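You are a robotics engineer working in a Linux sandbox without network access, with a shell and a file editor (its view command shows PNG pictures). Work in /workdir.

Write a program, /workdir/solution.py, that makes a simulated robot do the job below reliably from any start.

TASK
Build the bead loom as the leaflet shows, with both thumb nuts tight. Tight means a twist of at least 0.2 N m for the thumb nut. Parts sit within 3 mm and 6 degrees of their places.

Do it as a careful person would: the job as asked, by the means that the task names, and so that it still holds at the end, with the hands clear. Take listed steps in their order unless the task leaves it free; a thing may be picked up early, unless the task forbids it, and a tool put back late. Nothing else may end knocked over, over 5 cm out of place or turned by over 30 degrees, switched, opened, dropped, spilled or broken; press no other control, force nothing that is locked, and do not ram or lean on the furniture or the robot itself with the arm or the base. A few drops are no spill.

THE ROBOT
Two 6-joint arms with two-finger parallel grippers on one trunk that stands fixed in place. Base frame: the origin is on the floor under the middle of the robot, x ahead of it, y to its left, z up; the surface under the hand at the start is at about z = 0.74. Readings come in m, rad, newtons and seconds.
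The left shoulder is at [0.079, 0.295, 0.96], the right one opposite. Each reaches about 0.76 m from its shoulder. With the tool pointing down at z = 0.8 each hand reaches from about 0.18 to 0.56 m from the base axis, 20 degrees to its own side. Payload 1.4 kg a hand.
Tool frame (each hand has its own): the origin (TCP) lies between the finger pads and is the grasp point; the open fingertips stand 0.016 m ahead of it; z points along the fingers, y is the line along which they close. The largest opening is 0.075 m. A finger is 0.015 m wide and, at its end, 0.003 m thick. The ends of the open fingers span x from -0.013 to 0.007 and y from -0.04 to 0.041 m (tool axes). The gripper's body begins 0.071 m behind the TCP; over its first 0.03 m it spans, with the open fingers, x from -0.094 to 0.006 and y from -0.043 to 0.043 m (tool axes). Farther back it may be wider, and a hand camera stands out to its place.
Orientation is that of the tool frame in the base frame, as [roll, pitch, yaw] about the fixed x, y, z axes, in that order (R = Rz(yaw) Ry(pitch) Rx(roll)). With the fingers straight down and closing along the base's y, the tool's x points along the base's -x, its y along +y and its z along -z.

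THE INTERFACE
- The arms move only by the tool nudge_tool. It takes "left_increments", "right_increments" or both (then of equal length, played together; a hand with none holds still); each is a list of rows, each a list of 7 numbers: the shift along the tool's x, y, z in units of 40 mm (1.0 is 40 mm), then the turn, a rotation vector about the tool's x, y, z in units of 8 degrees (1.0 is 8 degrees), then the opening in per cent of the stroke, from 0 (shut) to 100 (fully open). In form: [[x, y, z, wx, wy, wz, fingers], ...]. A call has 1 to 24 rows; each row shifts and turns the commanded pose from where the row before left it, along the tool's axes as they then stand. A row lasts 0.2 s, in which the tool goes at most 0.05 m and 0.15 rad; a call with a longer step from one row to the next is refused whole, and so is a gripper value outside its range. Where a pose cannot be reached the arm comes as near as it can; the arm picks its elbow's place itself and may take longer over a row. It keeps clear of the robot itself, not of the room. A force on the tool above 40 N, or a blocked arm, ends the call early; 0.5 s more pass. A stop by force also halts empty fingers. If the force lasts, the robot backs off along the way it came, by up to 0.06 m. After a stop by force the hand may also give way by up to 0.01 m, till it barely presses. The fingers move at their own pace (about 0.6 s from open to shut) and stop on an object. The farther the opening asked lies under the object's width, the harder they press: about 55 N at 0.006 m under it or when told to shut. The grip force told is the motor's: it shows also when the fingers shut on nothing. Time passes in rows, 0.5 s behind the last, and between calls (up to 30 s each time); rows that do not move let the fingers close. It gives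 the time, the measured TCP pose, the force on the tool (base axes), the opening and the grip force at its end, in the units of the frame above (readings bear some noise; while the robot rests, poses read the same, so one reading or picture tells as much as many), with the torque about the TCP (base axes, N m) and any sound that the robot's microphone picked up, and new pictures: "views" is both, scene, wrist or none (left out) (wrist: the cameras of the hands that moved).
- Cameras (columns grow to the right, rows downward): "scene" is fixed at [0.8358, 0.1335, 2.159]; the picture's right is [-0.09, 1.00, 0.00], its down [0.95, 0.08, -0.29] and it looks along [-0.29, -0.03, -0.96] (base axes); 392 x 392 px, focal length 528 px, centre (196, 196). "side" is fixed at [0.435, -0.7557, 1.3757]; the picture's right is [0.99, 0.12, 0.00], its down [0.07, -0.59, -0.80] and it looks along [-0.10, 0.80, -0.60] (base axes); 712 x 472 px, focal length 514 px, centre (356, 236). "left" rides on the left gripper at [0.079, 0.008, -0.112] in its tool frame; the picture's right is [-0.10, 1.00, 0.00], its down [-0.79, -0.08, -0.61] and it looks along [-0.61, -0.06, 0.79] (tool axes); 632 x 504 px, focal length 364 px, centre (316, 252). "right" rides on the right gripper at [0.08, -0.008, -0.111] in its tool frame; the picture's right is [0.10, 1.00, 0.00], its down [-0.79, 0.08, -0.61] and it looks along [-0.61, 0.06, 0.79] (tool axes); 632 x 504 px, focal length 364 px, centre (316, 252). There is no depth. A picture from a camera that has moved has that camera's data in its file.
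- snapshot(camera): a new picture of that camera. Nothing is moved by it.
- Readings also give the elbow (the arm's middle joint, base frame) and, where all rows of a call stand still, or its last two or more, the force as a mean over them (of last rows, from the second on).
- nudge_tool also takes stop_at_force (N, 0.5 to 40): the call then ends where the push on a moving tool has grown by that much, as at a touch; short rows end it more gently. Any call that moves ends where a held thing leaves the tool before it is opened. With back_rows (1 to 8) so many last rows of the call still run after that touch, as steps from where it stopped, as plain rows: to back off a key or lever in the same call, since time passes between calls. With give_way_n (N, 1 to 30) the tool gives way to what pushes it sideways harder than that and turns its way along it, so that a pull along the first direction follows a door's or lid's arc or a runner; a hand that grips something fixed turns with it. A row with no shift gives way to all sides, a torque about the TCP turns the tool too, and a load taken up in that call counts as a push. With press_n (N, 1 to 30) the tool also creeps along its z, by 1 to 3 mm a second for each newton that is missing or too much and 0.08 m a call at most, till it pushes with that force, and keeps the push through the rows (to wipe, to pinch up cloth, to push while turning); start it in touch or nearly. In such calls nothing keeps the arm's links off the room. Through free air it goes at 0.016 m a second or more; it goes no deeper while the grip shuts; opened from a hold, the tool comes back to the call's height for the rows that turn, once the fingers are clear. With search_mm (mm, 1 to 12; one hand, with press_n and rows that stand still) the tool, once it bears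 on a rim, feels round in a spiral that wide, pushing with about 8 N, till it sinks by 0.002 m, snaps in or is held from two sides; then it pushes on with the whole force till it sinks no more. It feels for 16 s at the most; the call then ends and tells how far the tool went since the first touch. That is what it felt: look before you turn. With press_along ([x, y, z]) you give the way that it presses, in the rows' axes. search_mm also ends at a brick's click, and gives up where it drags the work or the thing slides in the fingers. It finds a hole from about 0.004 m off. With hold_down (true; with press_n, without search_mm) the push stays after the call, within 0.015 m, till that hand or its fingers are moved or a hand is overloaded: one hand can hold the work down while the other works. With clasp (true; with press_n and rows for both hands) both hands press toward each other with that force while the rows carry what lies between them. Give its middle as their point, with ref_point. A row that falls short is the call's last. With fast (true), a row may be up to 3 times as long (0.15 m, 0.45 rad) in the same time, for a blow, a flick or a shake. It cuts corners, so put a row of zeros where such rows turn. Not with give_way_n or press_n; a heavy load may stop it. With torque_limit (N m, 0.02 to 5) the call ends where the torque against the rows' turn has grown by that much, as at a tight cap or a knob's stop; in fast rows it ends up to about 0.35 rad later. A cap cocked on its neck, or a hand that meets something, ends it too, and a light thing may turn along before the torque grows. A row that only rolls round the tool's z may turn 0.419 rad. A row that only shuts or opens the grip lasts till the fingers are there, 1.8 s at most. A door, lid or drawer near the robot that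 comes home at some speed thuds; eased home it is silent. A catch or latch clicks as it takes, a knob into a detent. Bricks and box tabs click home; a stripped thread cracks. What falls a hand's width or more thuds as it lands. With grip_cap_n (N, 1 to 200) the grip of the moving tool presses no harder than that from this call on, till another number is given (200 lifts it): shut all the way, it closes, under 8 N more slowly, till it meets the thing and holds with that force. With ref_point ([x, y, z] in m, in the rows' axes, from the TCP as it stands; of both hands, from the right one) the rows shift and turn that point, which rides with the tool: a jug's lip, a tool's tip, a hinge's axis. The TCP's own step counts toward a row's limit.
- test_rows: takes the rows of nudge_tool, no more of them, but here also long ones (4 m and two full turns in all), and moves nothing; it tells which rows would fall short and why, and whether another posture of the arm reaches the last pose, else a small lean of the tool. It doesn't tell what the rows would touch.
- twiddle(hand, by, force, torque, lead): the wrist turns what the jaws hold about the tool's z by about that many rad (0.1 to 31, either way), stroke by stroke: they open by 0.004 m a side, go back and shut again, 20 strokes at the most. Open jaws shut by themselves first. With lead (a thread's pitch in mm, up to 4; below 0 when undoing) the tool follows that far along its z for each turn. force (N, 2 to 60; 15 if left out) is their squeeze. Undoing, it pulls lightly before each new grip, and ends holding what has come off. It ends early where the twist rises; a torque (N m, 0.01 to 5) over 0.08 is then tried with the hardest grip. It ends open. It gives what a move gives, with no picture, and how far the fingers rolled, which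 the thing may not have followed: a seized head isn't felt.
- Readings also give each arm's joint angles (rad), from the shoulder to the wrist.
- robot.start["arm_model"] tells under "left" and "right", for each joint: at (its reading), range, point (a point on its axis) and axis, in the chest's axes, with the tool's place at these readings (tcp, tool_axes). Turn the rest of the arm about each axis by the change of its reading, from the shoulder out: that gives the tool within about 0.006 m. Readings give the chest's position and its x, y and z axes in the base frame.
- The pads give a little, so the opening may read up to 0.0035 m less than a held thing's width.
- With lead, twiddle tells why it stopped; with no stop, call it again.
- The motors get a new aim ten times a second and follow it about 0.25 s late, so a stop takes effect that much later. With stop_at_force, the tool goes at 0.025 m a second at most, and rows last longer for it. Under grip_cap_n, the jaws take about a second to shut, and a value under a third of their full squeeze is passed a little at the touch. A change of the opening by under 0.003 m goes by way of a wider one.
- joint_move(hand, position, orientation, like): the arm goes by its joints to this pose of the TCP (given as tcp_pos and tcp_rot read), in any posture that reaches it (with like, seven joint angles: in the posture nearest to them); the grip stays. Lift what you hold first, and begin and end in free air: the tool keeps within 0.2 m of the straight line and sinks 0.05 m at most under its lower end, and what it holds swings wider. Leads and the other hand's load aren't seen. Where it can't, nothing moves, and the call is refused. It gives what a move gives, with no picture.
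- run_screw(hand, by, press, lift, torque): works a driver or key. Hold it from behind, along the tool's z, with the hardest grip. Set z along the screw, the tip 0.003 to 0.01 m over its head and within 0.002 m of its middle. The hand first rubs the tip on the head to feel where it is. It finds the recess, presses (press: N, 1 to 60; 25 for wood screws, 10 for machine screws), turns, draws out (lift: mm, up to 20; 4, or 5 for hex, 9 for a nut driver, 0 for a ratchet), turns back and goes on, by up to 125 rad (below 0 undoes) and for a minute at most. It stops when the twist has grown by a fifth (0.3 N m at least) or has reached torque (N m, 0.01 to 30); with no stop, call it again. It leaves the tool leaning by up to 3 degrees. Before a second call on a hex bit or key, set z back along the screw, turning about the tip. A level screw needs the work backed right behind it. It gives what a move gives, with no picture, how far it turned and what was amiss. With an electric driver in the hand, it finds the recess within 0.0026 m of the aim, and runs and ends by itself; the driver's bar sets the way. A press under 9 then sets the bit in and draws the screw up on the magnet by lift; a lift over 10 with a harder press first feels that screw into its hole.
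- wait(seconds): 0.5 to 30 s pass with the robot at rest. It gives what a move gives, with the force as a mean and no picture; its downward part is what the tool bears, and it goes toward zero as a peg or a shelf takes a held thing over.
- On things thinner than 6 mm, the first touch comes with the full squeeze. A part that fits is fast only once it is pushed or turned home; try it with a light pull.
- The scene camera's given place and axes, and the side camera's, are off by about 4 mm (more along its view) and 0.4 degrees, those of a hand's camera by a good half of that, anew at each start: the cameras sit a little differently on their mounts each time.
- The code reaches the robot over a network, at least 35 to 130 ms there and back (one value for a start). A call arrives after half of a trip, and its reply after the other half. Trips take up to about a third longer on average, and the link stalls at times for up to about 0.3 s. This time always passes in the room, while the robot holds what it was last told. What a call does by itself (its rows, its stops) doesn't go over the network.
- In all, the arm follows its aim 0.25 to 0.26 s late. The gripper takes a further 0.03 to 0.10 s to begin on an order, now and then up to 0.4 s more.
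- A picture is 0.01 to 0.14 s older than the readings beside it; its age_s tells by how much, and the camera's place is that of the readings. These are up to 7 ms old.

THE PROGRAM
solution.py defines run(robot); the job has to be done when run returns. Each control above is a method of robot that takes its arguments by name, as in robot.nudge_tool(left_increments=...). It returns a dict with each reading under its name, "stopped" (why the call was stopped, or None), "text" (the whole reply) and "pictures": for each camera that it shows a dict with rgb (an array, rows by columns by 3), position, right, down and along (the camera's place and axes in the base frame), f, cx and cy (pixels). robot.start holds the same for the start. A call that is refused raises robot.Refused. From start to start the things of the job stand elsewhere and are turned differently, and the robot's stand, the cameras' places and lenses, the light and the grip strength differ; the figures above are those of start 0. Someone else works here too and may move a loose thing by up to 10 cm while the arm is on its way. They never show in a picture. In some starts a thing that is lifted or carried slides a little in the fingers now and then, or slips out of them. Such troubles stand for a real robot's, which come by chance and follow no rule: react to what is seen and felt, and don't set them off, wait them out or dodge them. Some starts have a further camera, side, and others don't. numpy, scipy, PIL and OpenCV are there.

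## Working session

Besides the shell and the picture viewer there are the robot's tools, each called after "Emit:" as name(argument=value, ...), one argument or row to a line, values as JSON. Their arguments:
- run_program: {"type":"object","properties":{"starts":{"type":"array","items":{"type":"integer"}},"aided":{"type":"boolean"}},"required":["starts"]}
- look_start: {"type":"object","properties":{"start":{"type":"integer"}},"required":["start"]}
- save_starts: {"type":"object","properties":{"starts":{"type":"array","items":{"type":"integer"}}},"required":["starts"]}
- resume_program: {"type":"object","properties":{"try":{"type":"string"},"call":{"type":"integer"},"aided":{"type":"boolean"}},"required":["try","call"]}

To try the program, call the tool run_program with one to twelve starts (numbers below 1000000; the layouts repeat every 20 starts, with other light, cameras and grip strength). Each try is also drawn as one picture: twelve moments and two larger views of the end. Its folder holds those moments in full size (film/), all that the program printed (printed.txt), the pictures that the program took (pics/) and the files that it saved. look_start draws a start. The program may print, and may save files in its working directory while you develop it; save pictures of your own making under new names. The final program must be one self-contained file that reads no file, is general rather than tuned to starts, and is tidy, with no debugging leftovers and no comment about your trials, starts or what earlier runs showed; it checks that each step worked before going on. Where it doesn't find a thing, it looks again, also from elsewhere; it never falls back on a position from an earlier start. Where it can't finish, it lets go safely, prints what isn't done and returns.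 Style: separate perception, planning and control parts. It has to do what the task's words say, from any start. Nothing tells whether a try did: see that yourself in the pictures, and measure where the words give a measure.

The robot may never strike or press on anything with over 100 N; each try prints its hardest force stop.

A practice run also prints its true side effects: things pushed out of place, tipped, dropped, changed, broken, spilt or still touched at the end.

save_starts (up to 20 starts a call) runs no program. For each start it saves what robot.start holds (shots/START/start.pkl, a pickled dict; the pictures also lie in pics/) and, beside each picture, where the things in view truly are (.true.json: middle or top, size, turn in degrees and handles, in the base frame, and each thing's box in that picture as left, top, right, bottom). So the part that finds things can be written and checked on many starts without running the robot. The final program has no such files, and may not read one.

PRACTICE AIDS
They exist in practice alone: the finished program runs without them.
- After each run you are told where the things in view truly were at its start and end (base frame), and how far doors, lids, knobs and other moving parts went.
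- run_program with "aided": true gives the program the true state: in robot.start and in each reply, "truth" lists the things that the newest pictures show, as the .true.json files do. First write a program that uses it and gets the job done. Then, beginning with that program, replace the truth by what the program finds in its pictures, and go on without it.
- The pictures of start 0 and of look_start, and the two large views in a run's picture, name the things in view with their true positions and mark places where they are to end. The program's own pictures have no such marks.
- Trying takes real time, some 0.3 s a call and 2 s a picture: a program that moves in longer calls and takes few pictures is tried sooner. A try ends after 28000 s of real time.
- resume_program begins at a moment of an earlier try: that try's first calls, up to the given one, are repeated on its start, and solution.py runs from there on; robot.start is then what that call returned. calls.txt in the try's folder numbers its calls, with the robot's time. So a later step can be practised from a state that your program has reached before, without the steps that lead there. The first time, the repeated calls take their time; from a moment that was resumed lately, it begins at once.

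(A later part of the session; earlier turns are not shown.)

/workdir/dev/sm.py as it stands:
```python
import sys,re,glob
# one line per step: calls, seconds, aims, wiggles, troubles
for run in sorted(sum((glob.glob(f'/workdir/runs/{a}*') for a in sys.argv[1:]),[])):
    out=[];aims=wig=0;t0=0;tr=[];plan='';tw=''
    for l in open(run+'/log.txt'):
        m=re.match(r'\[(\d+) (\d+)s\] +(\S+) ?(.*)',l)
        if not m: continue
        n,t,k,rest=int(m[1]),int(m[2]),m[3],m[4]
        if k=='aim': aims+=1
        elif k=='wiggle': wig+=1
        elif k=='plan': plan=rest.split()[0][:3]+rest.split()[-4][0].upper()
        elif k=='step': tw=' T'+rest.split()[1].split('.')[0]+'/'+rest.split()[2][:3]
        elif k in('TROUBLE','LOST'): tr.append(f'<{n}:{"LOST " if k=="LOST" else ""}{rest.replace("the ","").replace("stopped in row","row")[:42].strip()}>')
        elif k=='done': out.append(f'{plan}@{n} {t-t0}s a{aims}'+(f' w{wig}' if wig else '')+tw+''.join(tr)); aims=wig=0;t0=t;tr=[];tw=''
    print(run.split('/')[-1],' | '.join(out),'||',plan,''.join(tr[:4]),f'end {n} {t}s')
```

Emit:
run_program(
  starts=[220,222,206,207,208,231],
  aided=true,
)

```text
start 220: the program ran to its end; ended at 1822 s after 332 calls; force stops 0; side effects: none; picture: runs/029_start220/film.png
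truly, at the start (base frame, m): loom base middle [0.484, 0.113, 0.766], turned -87.0 degrees; loom cheek middle [0.34, 0.316, 0.785], turned -28.0 degrees; loom cheek middle [0.318, 0.274, 0.785], turned -28.0 degrees; warp roller middle [0.477, 0.393, 0.76], turned -68.0 degrees; spring reed middle [0.496, 0.348, 0.76], turned -67.0 degrees; clamp bar middle [0.398, 0.493, 0.745], turned -55.0 degrees; teal thread spool middle [0.328, -0.241, 0.758], turned -130.0 degrees; loom cheek middle [0.388, -0.114, 0.785], turned -26.0 degrees; loom cheek middle [0.367, -0.157, 0.785], turned -26.0 degrees; warp roller middle [0.54, -0.146, 0.76], turned -113.0 degrees; spring reed middle [0.521, -0.191, 0.76], turned -113.0 degrees; clamp bar middle [0.444, -0.33, 0.745], turned 99.0 degrees; red thread spool middle [0.515, 0.507, 0.758], turned 176.0 degrees; thumb nut middle [0.593, 0.283, 0.747], turned -158.0 degrees; thumb nut middle [0.351, 0.13, 0.747], turned -156.0 degrees; cheek stand middle [0.337, 0.291, 0.748], turned -28.0 degrees
truly, at the end (base frame, m): loom base middle [0.484, 0.113, 0.766], turned -87.0 degrees; loom cheek middle [0.434, 0.227, 0.787], turned 93.0 degrees; loom cheek middle [-0.01, 0.221, 0.052], turned -77.0 degrees; warp roller middle [0.477, 0.393, 0.76], turned -68.0 degrees; spring reed middle [0.496, 0.348, 0.76], turned -67.0 degrees; clamp bar middle [0.398, 0.493, 0.745], turned -55.0 degrees; teal thread spool middle [0.328, -0.241, 0.758], turned -130.0 degrees; loom cheek middle [0.524, 0.231, 0.787], turned 93.0 degrees; loom cheek middle [0.535, -0.001, 0.787], turned -87.0 degrees; warp roller middle [0.54, -0.146, 0.76], turned -113.0 degrees; spring reed middle [0.521, -0.191, 0.76], turned -113.0 degrees; clamp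 bar middle [0.444, -0.33, 0.745], turned 99.0 degrees; red thread spool middle [0.515, 0.507, 0.758], turned 176.0 degrees; thumb nut middle [0.593, 0.283, 0.747], turned -158.0 degrees; thumb nut middle [0.351, 0.13, 0.747], turned -156.0 degrees; cheek stand middle [0.337, 0.292, 0.748], turned -28.0 degrees
Setback: the part left the hand.
Setback: stopped in row 11 (right hand): the held thing left the tool; the commanded pose is now the measured one.
Setback: the cheek is nowhere to be seen.
Setback: the cheek is nowhere to be seen.
Setback: the cheek is nowhere to be seen.
Setback: the cheek is nowhere to be seen.
Setback: the cheek is nowhere to be seen.
Setback: the cheek is nowhere to be seen.
Setback: the cheek is nowhere to be seen.
Setback: the cheek is nowhere to be seen.
Setback: the cheek is nowhere to be seen.
Setback: the cheek is nowhere to be seen.
Setback: the cheek is nowhere to be seen.
Setback: the cheek is nowhere to be seen.
Not done: cheek, bar, bar, nut, nut, roller, roller, reed, reed, teal spool, red spool

start 222: the program ran to its end; ended at 884 s after 207 calls; force stops 0; side effects: none; picture: runs/029_start222/film.png
truly, at the start (base frame, m): loom base middle [0.56, -0.043, 0.766], turned 5.0 degrees; loom cheek middle [0.485, 0.21, 0.785], turned -28.0 degrees; loom cheek middle [0.462, 0.168, 0.785], turned -28.0 degrees; warp roller middle [0.535, 0.343, 0.76], turned -113.0 degrees; spring reed middle [0.516, 0.298, 0.76], turned -113.0 degrees; clamp bar middle [0.37, 0.298, 0.745], turned 8.0 degrees; teal thread spool middle [0.363, -0.225, 0.758], turned 133.0 degrees; loom cheek middle [0.466, -0.208, 0.785], turned 0.0 degrees; loom cheek middle [0.466, -0.256, 0.785], turned 0.0 degrees; warp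 roller middle [0.647, -0.214, 0.76], turned -77.0 degrees; spring reed middle [0.657, -0.261, 0.76], turned -77.0 degrees; clamp bar middle [0.542, -0.292, 0.745], turned 1.0 degrees; red thread spool middle [0.639, 0.169, 0.758], turned 124.0 degrees; thumb nut middle [0.426, 0.339, 0.747], turned 163.0 degrees; thumb nut middle [0.469, -0.158, 0.747], turned 91.0 degrees; cheek stand middle [0.481, 0.184, 0.748], turned -28.0 degrees
truly, at the end (base frame, m): loom base middle [0.48, -0.004, 0.766], turned 38.0 degrees; loom cheek middle [0.489, 0.218, 0.786], turned -28.0 degrees; loom cheek middle [0.486, 0.195, 0.796], turned -38.0 degrees; warp roller middle [0.535, 0.343, 0.76], turned -113.0 degrees; spring reed middle [0.516, 0.298, 0.76], turned -113.0 degrees; clamp bar middle [0.37, 0.298, 0.745], turned 8.0 degrees; teal thread spool middle [0.363, -0.225, 0.758], turned 133.0 degrees; loom cheek middle [0.599, 0.031, 0.787], turned 38.0 degrees; loom cheek middle [0.466, -0.256, 0.785], turned 0.0 degrees; warp roller middle [0.647, -0.214, 0.76], turned -77.0 degrees; spring reed middle [0.657, -0.261, 0.76], turned -77.0 degrees; clamp bar middle [0.542, -0.292, 0.745], turned 1.0 degrees; red thread spool middle [0.639, 0.169, 0.758], turned 124.0 degrees; thumb nut middle [0.426, 0.339, 0.747], turned 163.0 degrees; thumb nut middle [0.469, -0.158, 0.747], turned 91.0 degrees; roller rest middle [0.526, 0.321, 0.751], turned -113.0 degrees
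Setback: the part left the hand.
Setback: the cheek sits askew.
Setback: the cheek is not where it was.
Setback: the part left the hand.
Setback: the cheek cannot be brought to its place.
Setback: the cheek cannot be brought to its place.
Setback: the cheek cannot be brought to its place.
Setback: the cheek cannot be brought to its place.
Setback: the cheek cannot be brought to its place.
Setback: the cheek cannot be brought to its place.
Setback: the cheek cannot be brought to its place.
Setback: the cheek cannot be brought to its place.
Setback: the cheek cannot be brought to its place.
Setback: the cheek cannot be brought to its place.
Not done: cheek, cheek, cheek, bar, bar, nut, nut, roller, roller, reed, reed, teal spool, red spool

start 206: the program ran to its end; ended at 1475 s after 583 calls; force stops 0; side effects: none; picture: runs/029_start206/film.png
truly, at the start (base frame, m): loom base middle [0.515, 0.035, 0.766], turned 91.0 degrees; loom cheek middle [0.342, 0.232, 0.785], turned -3.0 degrees; loom cheek middle [0.34, 0.184, 0.785], turned -3.0 degrees; warp roller middle [0.519, 0.349, 0.76], turned -69.0 degrees; spring reed middle [0.536, 0.304, 0.76], turned -69.0 degrees; clamp bar middle [0.408, 0.444, 0.745], turned -11.0 degrees; teal thread spool middle [0.443, -0.389, 0.758], turned 121.0 degrees; loom cheek middle [0.335, -0.127, 0.785], turned 10.0 degrees; loom cheek middle [0.344, -0.175, 0.785], turned 10.0 degrees; warp roller middle [0.569, -0.254, 0.76], turned -102.0 degrees; spring reed middle [0.559, -0.301, 0.76], turned -102.0 degrees; clamp bar middle [0.404, -0.266, 0.745], turned 115.0 degrees; red thread spool middle [0.588, 0.483, 0.758], turned 162.0 degrees; thumb nut middle [0.38, -0.036, 0.747], turned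 -104.0 degrees; thumb nut middle [0.279, -0.263, 0.747], turned -91.0 degrees; cheek stand middle [0.348, -0.149, 0.748], turned 10.0 degrees
truly, at the end (base frame, m): loom base middle [0.51, 0.035, 0.766], turned 90.0 degrees; loom cheek middle [0.464, 0.15, 0.787], turned 90.0 degrees; loom cheek middle [0.556, -0.081, 0.787], turned -90.0 degrees; warp roller middle [0.508, 0.181, 0.792], turned -90.0 degrees; spring reed middle [0.509, 0.145, 0.819], turned -90.0 degrees; clamp bar middle [0.509, 0.116, 0.775], turned -90.0 degrees; teal thread spool middle [0.509, 0.058, 0.776], turned -178.0 degrees; loom cheek middle [0.554, 0.151, 0.787], turned 90.0 degrees; loom cheek middle [0.466, -0.082, 0.787], turned -90.0 degrees; warp roller middle [0.511, -0.112, 0.792], turned -90.0 degrees; spring reed middle [0.509, -0.075, 0.819], turned -89.0 degrees; clamp bar middle [0.51, -0.048, 0.775], turned 89.0 degrees; red thread spool middle [0.51, 0.011, 0.776], turned 88.0 degrees; thumb nut middle [0.509, 0.117, 0.787], turned -124.0 degrees; thumb nut middle [0.51, -0.047, 0.787], turned -174.0 degrees; cheek stand middle [0.35, 0.207, 0.748], turned -3.0 degrees
Setback: the part left the hand.
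Setback: the part left the hand.
Setback: the part left the hand.
Setback: the fingers lost the nut.
Setback: stopped in row 1 (right hand): the held thing left the tool; the commanded pose is now the measured one.
Setback: the part left the hand.
The loom is built and both nuts are tight.

start 207: the program ran to its end; ended at 1125 s after 380 calls; force stops 0; side effects: loom nut1 on the floor; picture: runs/029_start207/film.png
truly, at the start (base frame, m): loom base middle [0.499, -0.001, 0.766], turned -90.0 degrees; loom cheek middle [0.389, 0.276, 0.785], turned -22.0 degrees; loom cheek middle [0.371, 0.231, 0.785], turned -22.0 degrees; warp roller middle [0.55, 0.306, 0.76], turned -75.0 degrees; spring reed middle [0.563, 0.26, 0.76], turned -75.0 degrees; clamp bar middle [0.338, 0.395, 0.745], turned -135.0 degrees; teal thread spool middle [0.347, -0.479, 0.758], turned -157.0 degrees; loom cheek middle [0.404, -0.245, 0.785], turned -16.0 degrees; loom cheek middle [0.391, -0.291, 0.785], turned -16.0 degrees; warp roller middle [0.557, -0.284, 0.76], turned -77.0 degrees; spring reed middle [0.568, -0.332, 0.76], turned -77.0 degrees; clamp bar middle [0.336, -0.384, 0.745], turned -93.0 degrees; red thread spool middle [0.655, 0.386, 0.758], turned 113.0 degrees; thumb nut middle [0.294, 0.132, 0.747], turned 55.0 degrees; thumb nut middle [0.371, 0.044, 0.747], turned 125.0 degrees; cheek stand middle [0.406, -0.27, 0.748], turned -16.0 degrees
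truly, at the end (base frame, m): loom base middle [0.498, -0.001, 0.766], turned -90.0 degrees; loom cheek middle [0.453, 0.115, 0.787], turned 90.0 degrees; loom cheek middle [0.542, 0.115, 0.787], turned 90.0 degrees; warp roller middle [0.55, 0.306, 0.76], turned -75.0 degrees; spring reed middle [0.563, 0.26, 0.76], turned -75.0 degrees; clamp bar middle [0.497, 0.081, 0.775], turned -90.0 degrees; teal thread spool middle [0.347, -0.479, 0.758], turned -157.0 degrees; loom cheek middle [0.544, -0.117, 0.787], turned -90.0 degrees; loom cheek middle [0.454, -0.117, 0.787], turned -90.0 degrees; warp roller middle [0.557, -0.284, 0.76], turned -77.0 degrees; spring reed middle [0.568, -0.332, 0.76], turned -77.0 degrees; clamp bar middle [0.498, -0.083, 0.775], turned -90.0 degrees; red thread spool middle [0.655, 0.386, 0.758], turned 113.0 degrees; thumb nut middle [0.294, 0.132, 0.747], turned 55.0 degrees; thumb nut middle [-0.856, -1.226, 0.013], turned 36.0 degrees; cheek stand middle [0.411, -0.265, 0.748], turned -16.0 degrees
Setback: the part left the hand.
Setback: the part left the hand.
Setback: the fingers closed to 0 mm on a nut.
Setback: the nut cannot be brought to its place.
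Setback: the fingers closed to 0 mm on a nut.
Setback: the nut cannot be brought to its place.
Setback: the nut has moved.
Setback: the nut is not where it was.
Setback: the nut is not where it was.
Setback: the nut is not where it was.
Setback: the nut is not where it was.
Setback: the nut is not where it was.
Setback: the nut has moved.
Not done: nut, nut, roller, roller, reed, reed, teal spool, red spool

start 208: the program ran to its end; ended at 818 s after 187 calls; force stops 0; side effects: none; picture: runs/029_start208/film.png
truly, at the start (base frame, m): loom base middle [0.522, 0.033, 0.766], turned -89.0 degrees; loom cheek middle [0.422, 0.355, 0.785], turned -10.0 degrees; loom cheek middle [0.414, 0.308, 0.785], turned -10.0 degrees; warp roller middle [0.602, 0.322, 0.76], turned -122.0 degrees; spring reed middle [0.577, 0.281, 0.76], turned -122.0 degrees; clamp bar middle [0.342, 0.223, 0.745], turned -168.0 degrees; teal thread spool middle [0.542, -0.39, 0.758], turned 79.0 degrees; loom cheek middle [0.401, -0.215, 0.785], turned 25.0 degrees; loom cheek middle [0.421, -0.258, 0.785], turned 25.0 degrees; warp roller middle [0.605, -0.227, 0.76], turned -103.0 degrees; spring reed middle [0.594, -0.274, 0.76], turned -103.0 degrees; clamp bar middle [0.389, -0.342, 0.745], turned 95.0 degrees; red thread spool middle [0.539, 0.416, 0.758], turned 125.0 degrees; thumb nut middle [0.415, 0.207, 0.747], turned 99.0 degrees; thumb nut middle [0.395, 0.124, 0.747], turned -121.0 degrees; cheek stand middle [0.427, 0.33, 0.748], turned -10.0 degrees
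truly, at the end (base frame, m): loom base middle [0.522, 0.033, 0.766], turned -89.0 degrees; loom cheek middle [0.422, 0.355, 0.785], turned -10.0 degrees; loom cheek middle [0.43, 0.304, 0.762], turned -8.0 degrees; warp roller middle [0.602, 0.322, 0.76], turned -122.0 degrees; spring reed middle [0.577, 0.281, 0.76], turned -122.0 degrees; clamp bar middle [0.342, 0.223, 0.745], turned -168.0 degrees; teal thread spool middle [0.542, -0.39, 0.758], turned 79.0 degrees; loom cheek middle [0.566, 0.149, 0.787], turned 91.0 degrees; loom cheek middle [0.476, 0.149, 0.787], turned 91.0 degrees; warp roller middle [0.606, -0.225, 0.76], turned -106.0 degrees; spring reed middle [0.594, -0.273, 0.76], turned -104.0 degrees; clamp bar middle [0.389, -0.342, 0.745], turned 95.0 degrees; red thread spool middle [0.539, 0.416, 0.758], turned 125.0 degrees; thumb nut middle [0.415, 0.207, 0.747], turned 99.0 degrees; thumb nut middle [0.395, 0.124, 0.747], turned -121.0 degrees; cheek stand middle [0.427, 0.33, 0.748], turned -10.0 degrees
Setback: the part left the hand.
Setback: the part left the hand.
Setback: the cheek cannot be brought to its place.
Setback: the cheek cannot be brought to its place.
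Setback: the cheek cannot be brought to its place.
Setback: the cheek cannot be brought to its place.
Setback: the cheek cannot be brought to its place.
Setback: the cheek cannot be brought to its place.
Setback: the cheek cannot be brought to its place.
Setback: the cheek cannot be brought to its place.
Setback: the cheek cannot be brought to its place.
Setback: the cheek cannot be brought to its place.
Setback: the cheek cannot be brought to its place.
Not done: cheek, cheek, bar, bar, nut, nut, roller, roller, reed, reed, teal spool, red spool

start 231: the program ran to its end; ended at 1754 s after 659 calls; force stops 0; side effects: none; picture: runs/029_start231/film.png
truly, at the start (base frame, m): loom base middle [0.487, 0.065, 0.766], turned -92.0 degrees; loom cheek middle [0.421, 0.367, 0.785], turned 4.0 degrees; loom cheek middle [0.424, 0.32, 0.785], turned 4.0 degrees; warp roller middle [0.646, 0.3, 0.76], turned -79.0 degrees; spring reed middle [0.655, 0.252, 0.76], turned -79.0 degrees; clamp bar middle [0.457, 0.523, 0.745], turned -152.0 degrees; teal thread spool middle [0.507, -0.338, 0.758], turned 13.0 degrees; loom cheek middle [0.449, -0.16, 0.785], turned -15.0 degrees; loom cheek middle [0.436, -0.206, 0.785], turned -15.0 degrees; warp roller middle [0.643, -0.088, 0.76], turned -76.0 degrees; spring reed middle [0.655, -0.136, 0.76], turned -76.0 degrees; clamp bar middle [0.373, -0.374, 0.745], turned 4.0 degrees; red thread spool middle [0.336, 0.18, 0.758], turned 112.0 degrees; thumb nut middle [0.349, 0.061, 0.747], turned -56.0 degrees; thumb nut middle [0.672, -0.009, 0.747], turned 60.0 degrees; cheek stand middle [0.432, 0.344, 0.748], turned 4.0 degrees
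truly, at the end (base frame, m): loom base middle [0.485, 0.065, 0.766], turned -93.0 degrees; loom cheek middle [0.446, 0.183, 0.787], turned 87.0 degrees; loom cheek middle [0.536, 0.178, 0.787], turned 87.0 degrees; warp roller middle [0.492, 0.211, 0.792], turned -93.0 degrees; spring reed middle [0.49, 0.175, 0.819], turned 87.0 degrees; clamp bar middle [0.489, 0.147, 0.775], turned 87.0 degrees; teal thread spool middle [0.486, 0.089, 0.776], turned 55.0 degrees; loom cheek middle [0.525, -0.053, 0.787], turned -93.0 degrees; loom cheek middle [0.435, -0.049, 0.787], turned -93.0 degrees; warp roller middle [0.477, -0.081, 0.792], turned -93.0 degrees; spring reed middle [0.479, -0.045, 0.819], turned -93.0 degrees; clamp bar middle [0.481, -0.017, 0.775], turned 87.0 degrees; red thread spool middle [0.484, 0.041, 0.776], turned 78.0 degrees; thumb nut middle [0.49, 0.147, 0.787], turned -95.0 degrees; thumb nut middle [0.481, -0.017, 0.787], turned 27.0 degrees; cheek stand middle [0.432, 0.344, 0.748], turned 4.0 degrees
Setback: the part left the hand.
Setback: the part left the hand.
Setback: the part left the hand.
Setback: the nut cannot be brought to its place.
Setback: the nut cannot be brought to its place.
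Setback: the part left the hand.
The loom is built and both nuts are tight.
```

```bash
cd /workdir && ls && ls dev runs | head -150 && wc -l src/*.py && cat dev/inject.json | head -c 1500
```

```text
__pycache__
dev
mont.py
pics
runs
shots
solution.py
src
start0
view
dev:
__pycache__
a.txt
b.txt
ba.pkl
ba.py
build.py
collect.py
ed.py
final.py
find_0.pkl
find_10.pkl
harness.py
inject.json
kin.py
kin0.py
leads.npy
lg.py
loom.py
m.py
models.py
off.py
pl.py
sm.py
stub.py
survey.pkl
t1.py
t10.py
t11.py
t12.py
t13.py
t14.py
t15.py
t16.py
t17.py
t18.py
t19.py
t2.py
t20.py
t21.py
t22.py
t23.py
t24.py
t25.py
t26.py
t27.py
t3.py
t30.py
t31.py
t4.py
t40.py
t41.py
t42.py
t43.py
t44.py
t45.py
t46.py
t47.py
t48.py
t49.py
t5.py
t50.py
t51.py
t52.py
t6.py
t7.py
t8.py
t9.py
vis.py
vz.py

runs:
002_start0
003_start0
004_start0
004_start12
004_start17
004_start6
005_start17
005_start4
006_start3
006_start7
006_start8
007_start7
007_start8
008_start7
008_start8
009_start7
010_start0
010_start1
010_start10
010_start13
010_start15
010_start18
010_start19
010_start2
010_start3
010_start9
011_start10
011_start18
011_start9
012_start10
013_start10
014_start10
015_start0
015_start12
015_start14
015_start16
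015_start4
015_start7
016_start12
017_start20
017_start24
017_start27
017_start32
017_start34
017_start36
018_start20
018_start27
018_start34
018_start36
019_start21
019_start26
019_start29
020_start22
020_start31
020_start33
021_start22
022_start23
022_start28
022_start42
022_start53
023_start23
023_start25
024_start1000
024_start1003
025_start104
025_start105
025_start107
025_start108
025_start109
026_start110
026_start111
026_start112
026_start113
026_start114
026_start115
026_start116
026_start117
026_start118
   154 src/p0_geometry.py
   234 src/p1_shapes.py
   137 src/p2_estimate.py
   160 src/p3_view.py
   217 src/p4_world.py
   212 src/p5_find.py
   406 src/p6_plan.py
   139 src/p7_arm.py
   541 src/p8_job.py
  2200 total
{"206": [["cheek", 1, 0.5], ["cheek", 5, 0.47], ["bar", 2, 0.71], ["reed", 2, 0.38]], "207": [["cheek", 2, 0.58], ["cheek", 6, 0.33], ["nut", 1, 0.75], ["roller", 2, 0.35]], "208": [["cheek", 2, 0.37], ["cheek", 6, 0.29], ["nut", 2, 0.37], ["reed", 2, 0.38]], "209": [["cheek", 1, 0.7], ["cheek", 5, 0.54], ["nut", 2, 0.56], ["roller", 2, 0.51]], "210": [["cheek", 1, 0.31], ["cheek", 5, 0.44], ["nut", 1, 0.47], ["roller", 1, 0.37]], "211": [["cheek", 1, 0.49], ["cheek", 5, 0.73], ["bar", 1, 0.38], ["roller", 1, 0.37]], "212": [["cheek", 2, 0.58], ["cheek", 6, 0.68], ["bar", 2, 0.49], ["roller", 2, 0.39]], "213": [["cheek", 2, 0.23], ["cheek", 6, 0.65], ["bar", 1, 0.23], ["roller", 1, 0.25]], "214": [["cheek", 1, 0.69], ["cheek", 5, 0.37], ["bar", 1, 0.38], ["roller", 1, 0.32]], "215": [["cheek", 1, 0.54], ["cheek", 5, 0.38], ["nut", 2, 0.32], ["roller", 1, 0.43]], "216": [["cheek", 2, 0.36], ["cheek", 6, 0.47], ["bar", 2, 0.59], ["roller", 1, 0.36]], "217": [["cheek", 1, 0.24], ["cheek", 5, 0.44], ["nut", 1, 0.32], ["roller", 1, 0.68]], "218": [["cheek",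 2, 0.39], ["cheek", 6, 0.59], ["nut", 2, 0.26], ["reed", 2, 0.48]], "219": [["cheek", 1, 0.24], ["cheek", 5, 0.72], ["bar", 1, 0.66], ["reed", 2, 0.26]], "220": [["cheek", 2, 0.26]], "221": [["cheek", 2, 0.29], ["cheek", 6, 0.47], ["bar", 1, 0.74], ["roller", 2, 0.71]], "222": [["cheek", 1, 0.73], ["cheek", 5, 0.41], ["nut", 1, 0.38], ["roller", 1, 0.53]], "223": [["cheek", 1, 0.39], ["cheek", 5, 0.61], ["bar", 2, 0.59], ["reed
```

```bash
cd /workdir && python dev/sm.py 029
```

```text
029_start206 cheR@58 192s a2<33:part left hand><33:LOST cheek [440.4 -43.5 835.5]> | cheR@74 36s a1 | cheL@95 43s a2 | cheL@128 102s a3<108:part left hand><108:LOST cheek [391.6 221.7 870.8]> | cheL@149 47s a3 w1 | cheR@170 46s a2 | cheR@192 45s a4 w1 | barL@214 43s a3 | barR@257 110s a5 w1<229:part left hand><229:LOST bar [513.  -77.7 883. ]> | nutL@339 231s a4 T54/-0. | nutR@441 277s a7 T61/0.5<410:fingers lost nut><412:row 1 (right hand): held thing left tool;> | rolL@462 46s a2 w1 | rolR@481 38s a2 | reeL@500 37s a2 | reeR@535 78s a4<513:part left hand><513:LOST reed [ 561.1 -299.2  881.6]> | teaR@555 39s a3 | redL@581 58s a2 || redL  end 583 1475s
029_start207 cheL@40 113s a3 w1 | cheL@76 97s a4 w1<53:part left hand><53:LOST cheek [441.6 206.8 820.8]> | cheR@98 50s a4 w1 | cheR@119 44s a3 w1 | barL@140 49s a3 w1 | barR@162 45s a4 || nutR <178:part left hand><178:LOST nut [489.1  75.4 871.4]><238:fingers closed to 0 mm on a nut><241:LOST nut [ 402.6 -246.8  742.8]> end 380 1125s
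029_start208 cheL@46 116s a8 w1 | cheL@76 97s a5<60:part left hand><60:LOST cheek [ 470.7 -189.6  845.2]><75:LOST cheek [ 477.7 -203.8  751.3]> | cheR@97 73s a1 | cheL@118 47s a3 | cheL@137 37s a2 w1 || cheL <149:part left hand><149:LOST cheek [435.  292.4 882.5]><153:LOST cheek [433.2 274.6 761.4]><153:cheek cannot be brought to its place> end 187 818s
029_start220 cheL@41 108s a4 | cheL@163 672s a5 w1<55:part left hand><55:LOST cheek [338.3 276.2 862.4]><70:row 11 (right hand): held thing left tool;><70:LOST cheek [319.6 227.7 894.9]> | cheR@185 45s a3 || cheR <263:cheek is nowhere to be seen><332:cheek is nowhere to be seen><332:cheek is nowhere to be seen><332:cheek is nowhere to be seen> end 332 1822s
029_start222 cheR@75 207s a8<46:part left hand><46:LOST cheek [638.7 -92.5 820.6]><74:LOST cheek [ 582.8 -117.2  746. ]> | cheR@96 77s a3 | cheR@142 95s a13 w2<120:cheek sits askew> || cheL <146:LOST stand [506.3 146.9 739.7]><146:cheek is not where it was><159:part left hand><159:LOST cheek [500.2 158.6 860.5]> end 207 884s
029_start231 cheL@54 174s a3<33:part left hand><33:LOST cheek [443.5 319.9 837.5]> | cheL@72 33s a2 | cheL@95 50s a5 w1 | cheL@132 114s a4<109:part left hand><109:LOST cheek [ 484.2 -135.9  840.3]> | cheL@164 75s a8 w4 | cheR@187 45s a3 | barL@210 45s a3 | barR@236 64s a5 w3 | nutL@320 225s a4 T57/0.0 | nutL@328 18s a1<327:LOST nut [643.9  -7.4 740.7]> | nutL@511 604s a11 w1 T57/0.0<344:part left hand><344:LOST nut [567.  -21.6 875.5]><396:LOST nut [ 449.3 -154.4  759.6]><396:nut cannot be brought to its place><412:LOST nut [ 444.9 -156.4  758.4]><412:nut cannot be brought to its place> | rolL@532 43s a3 | rolR@554 44s a4 | reeL@591 80s a6<568:part left hand><568:LOST reed [626.2 221.4 883.7]> | reeR@611 41s a4 | teaR@635 45s a7 | redL@658 48s a3 ||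 redL  end 659 1754s
```

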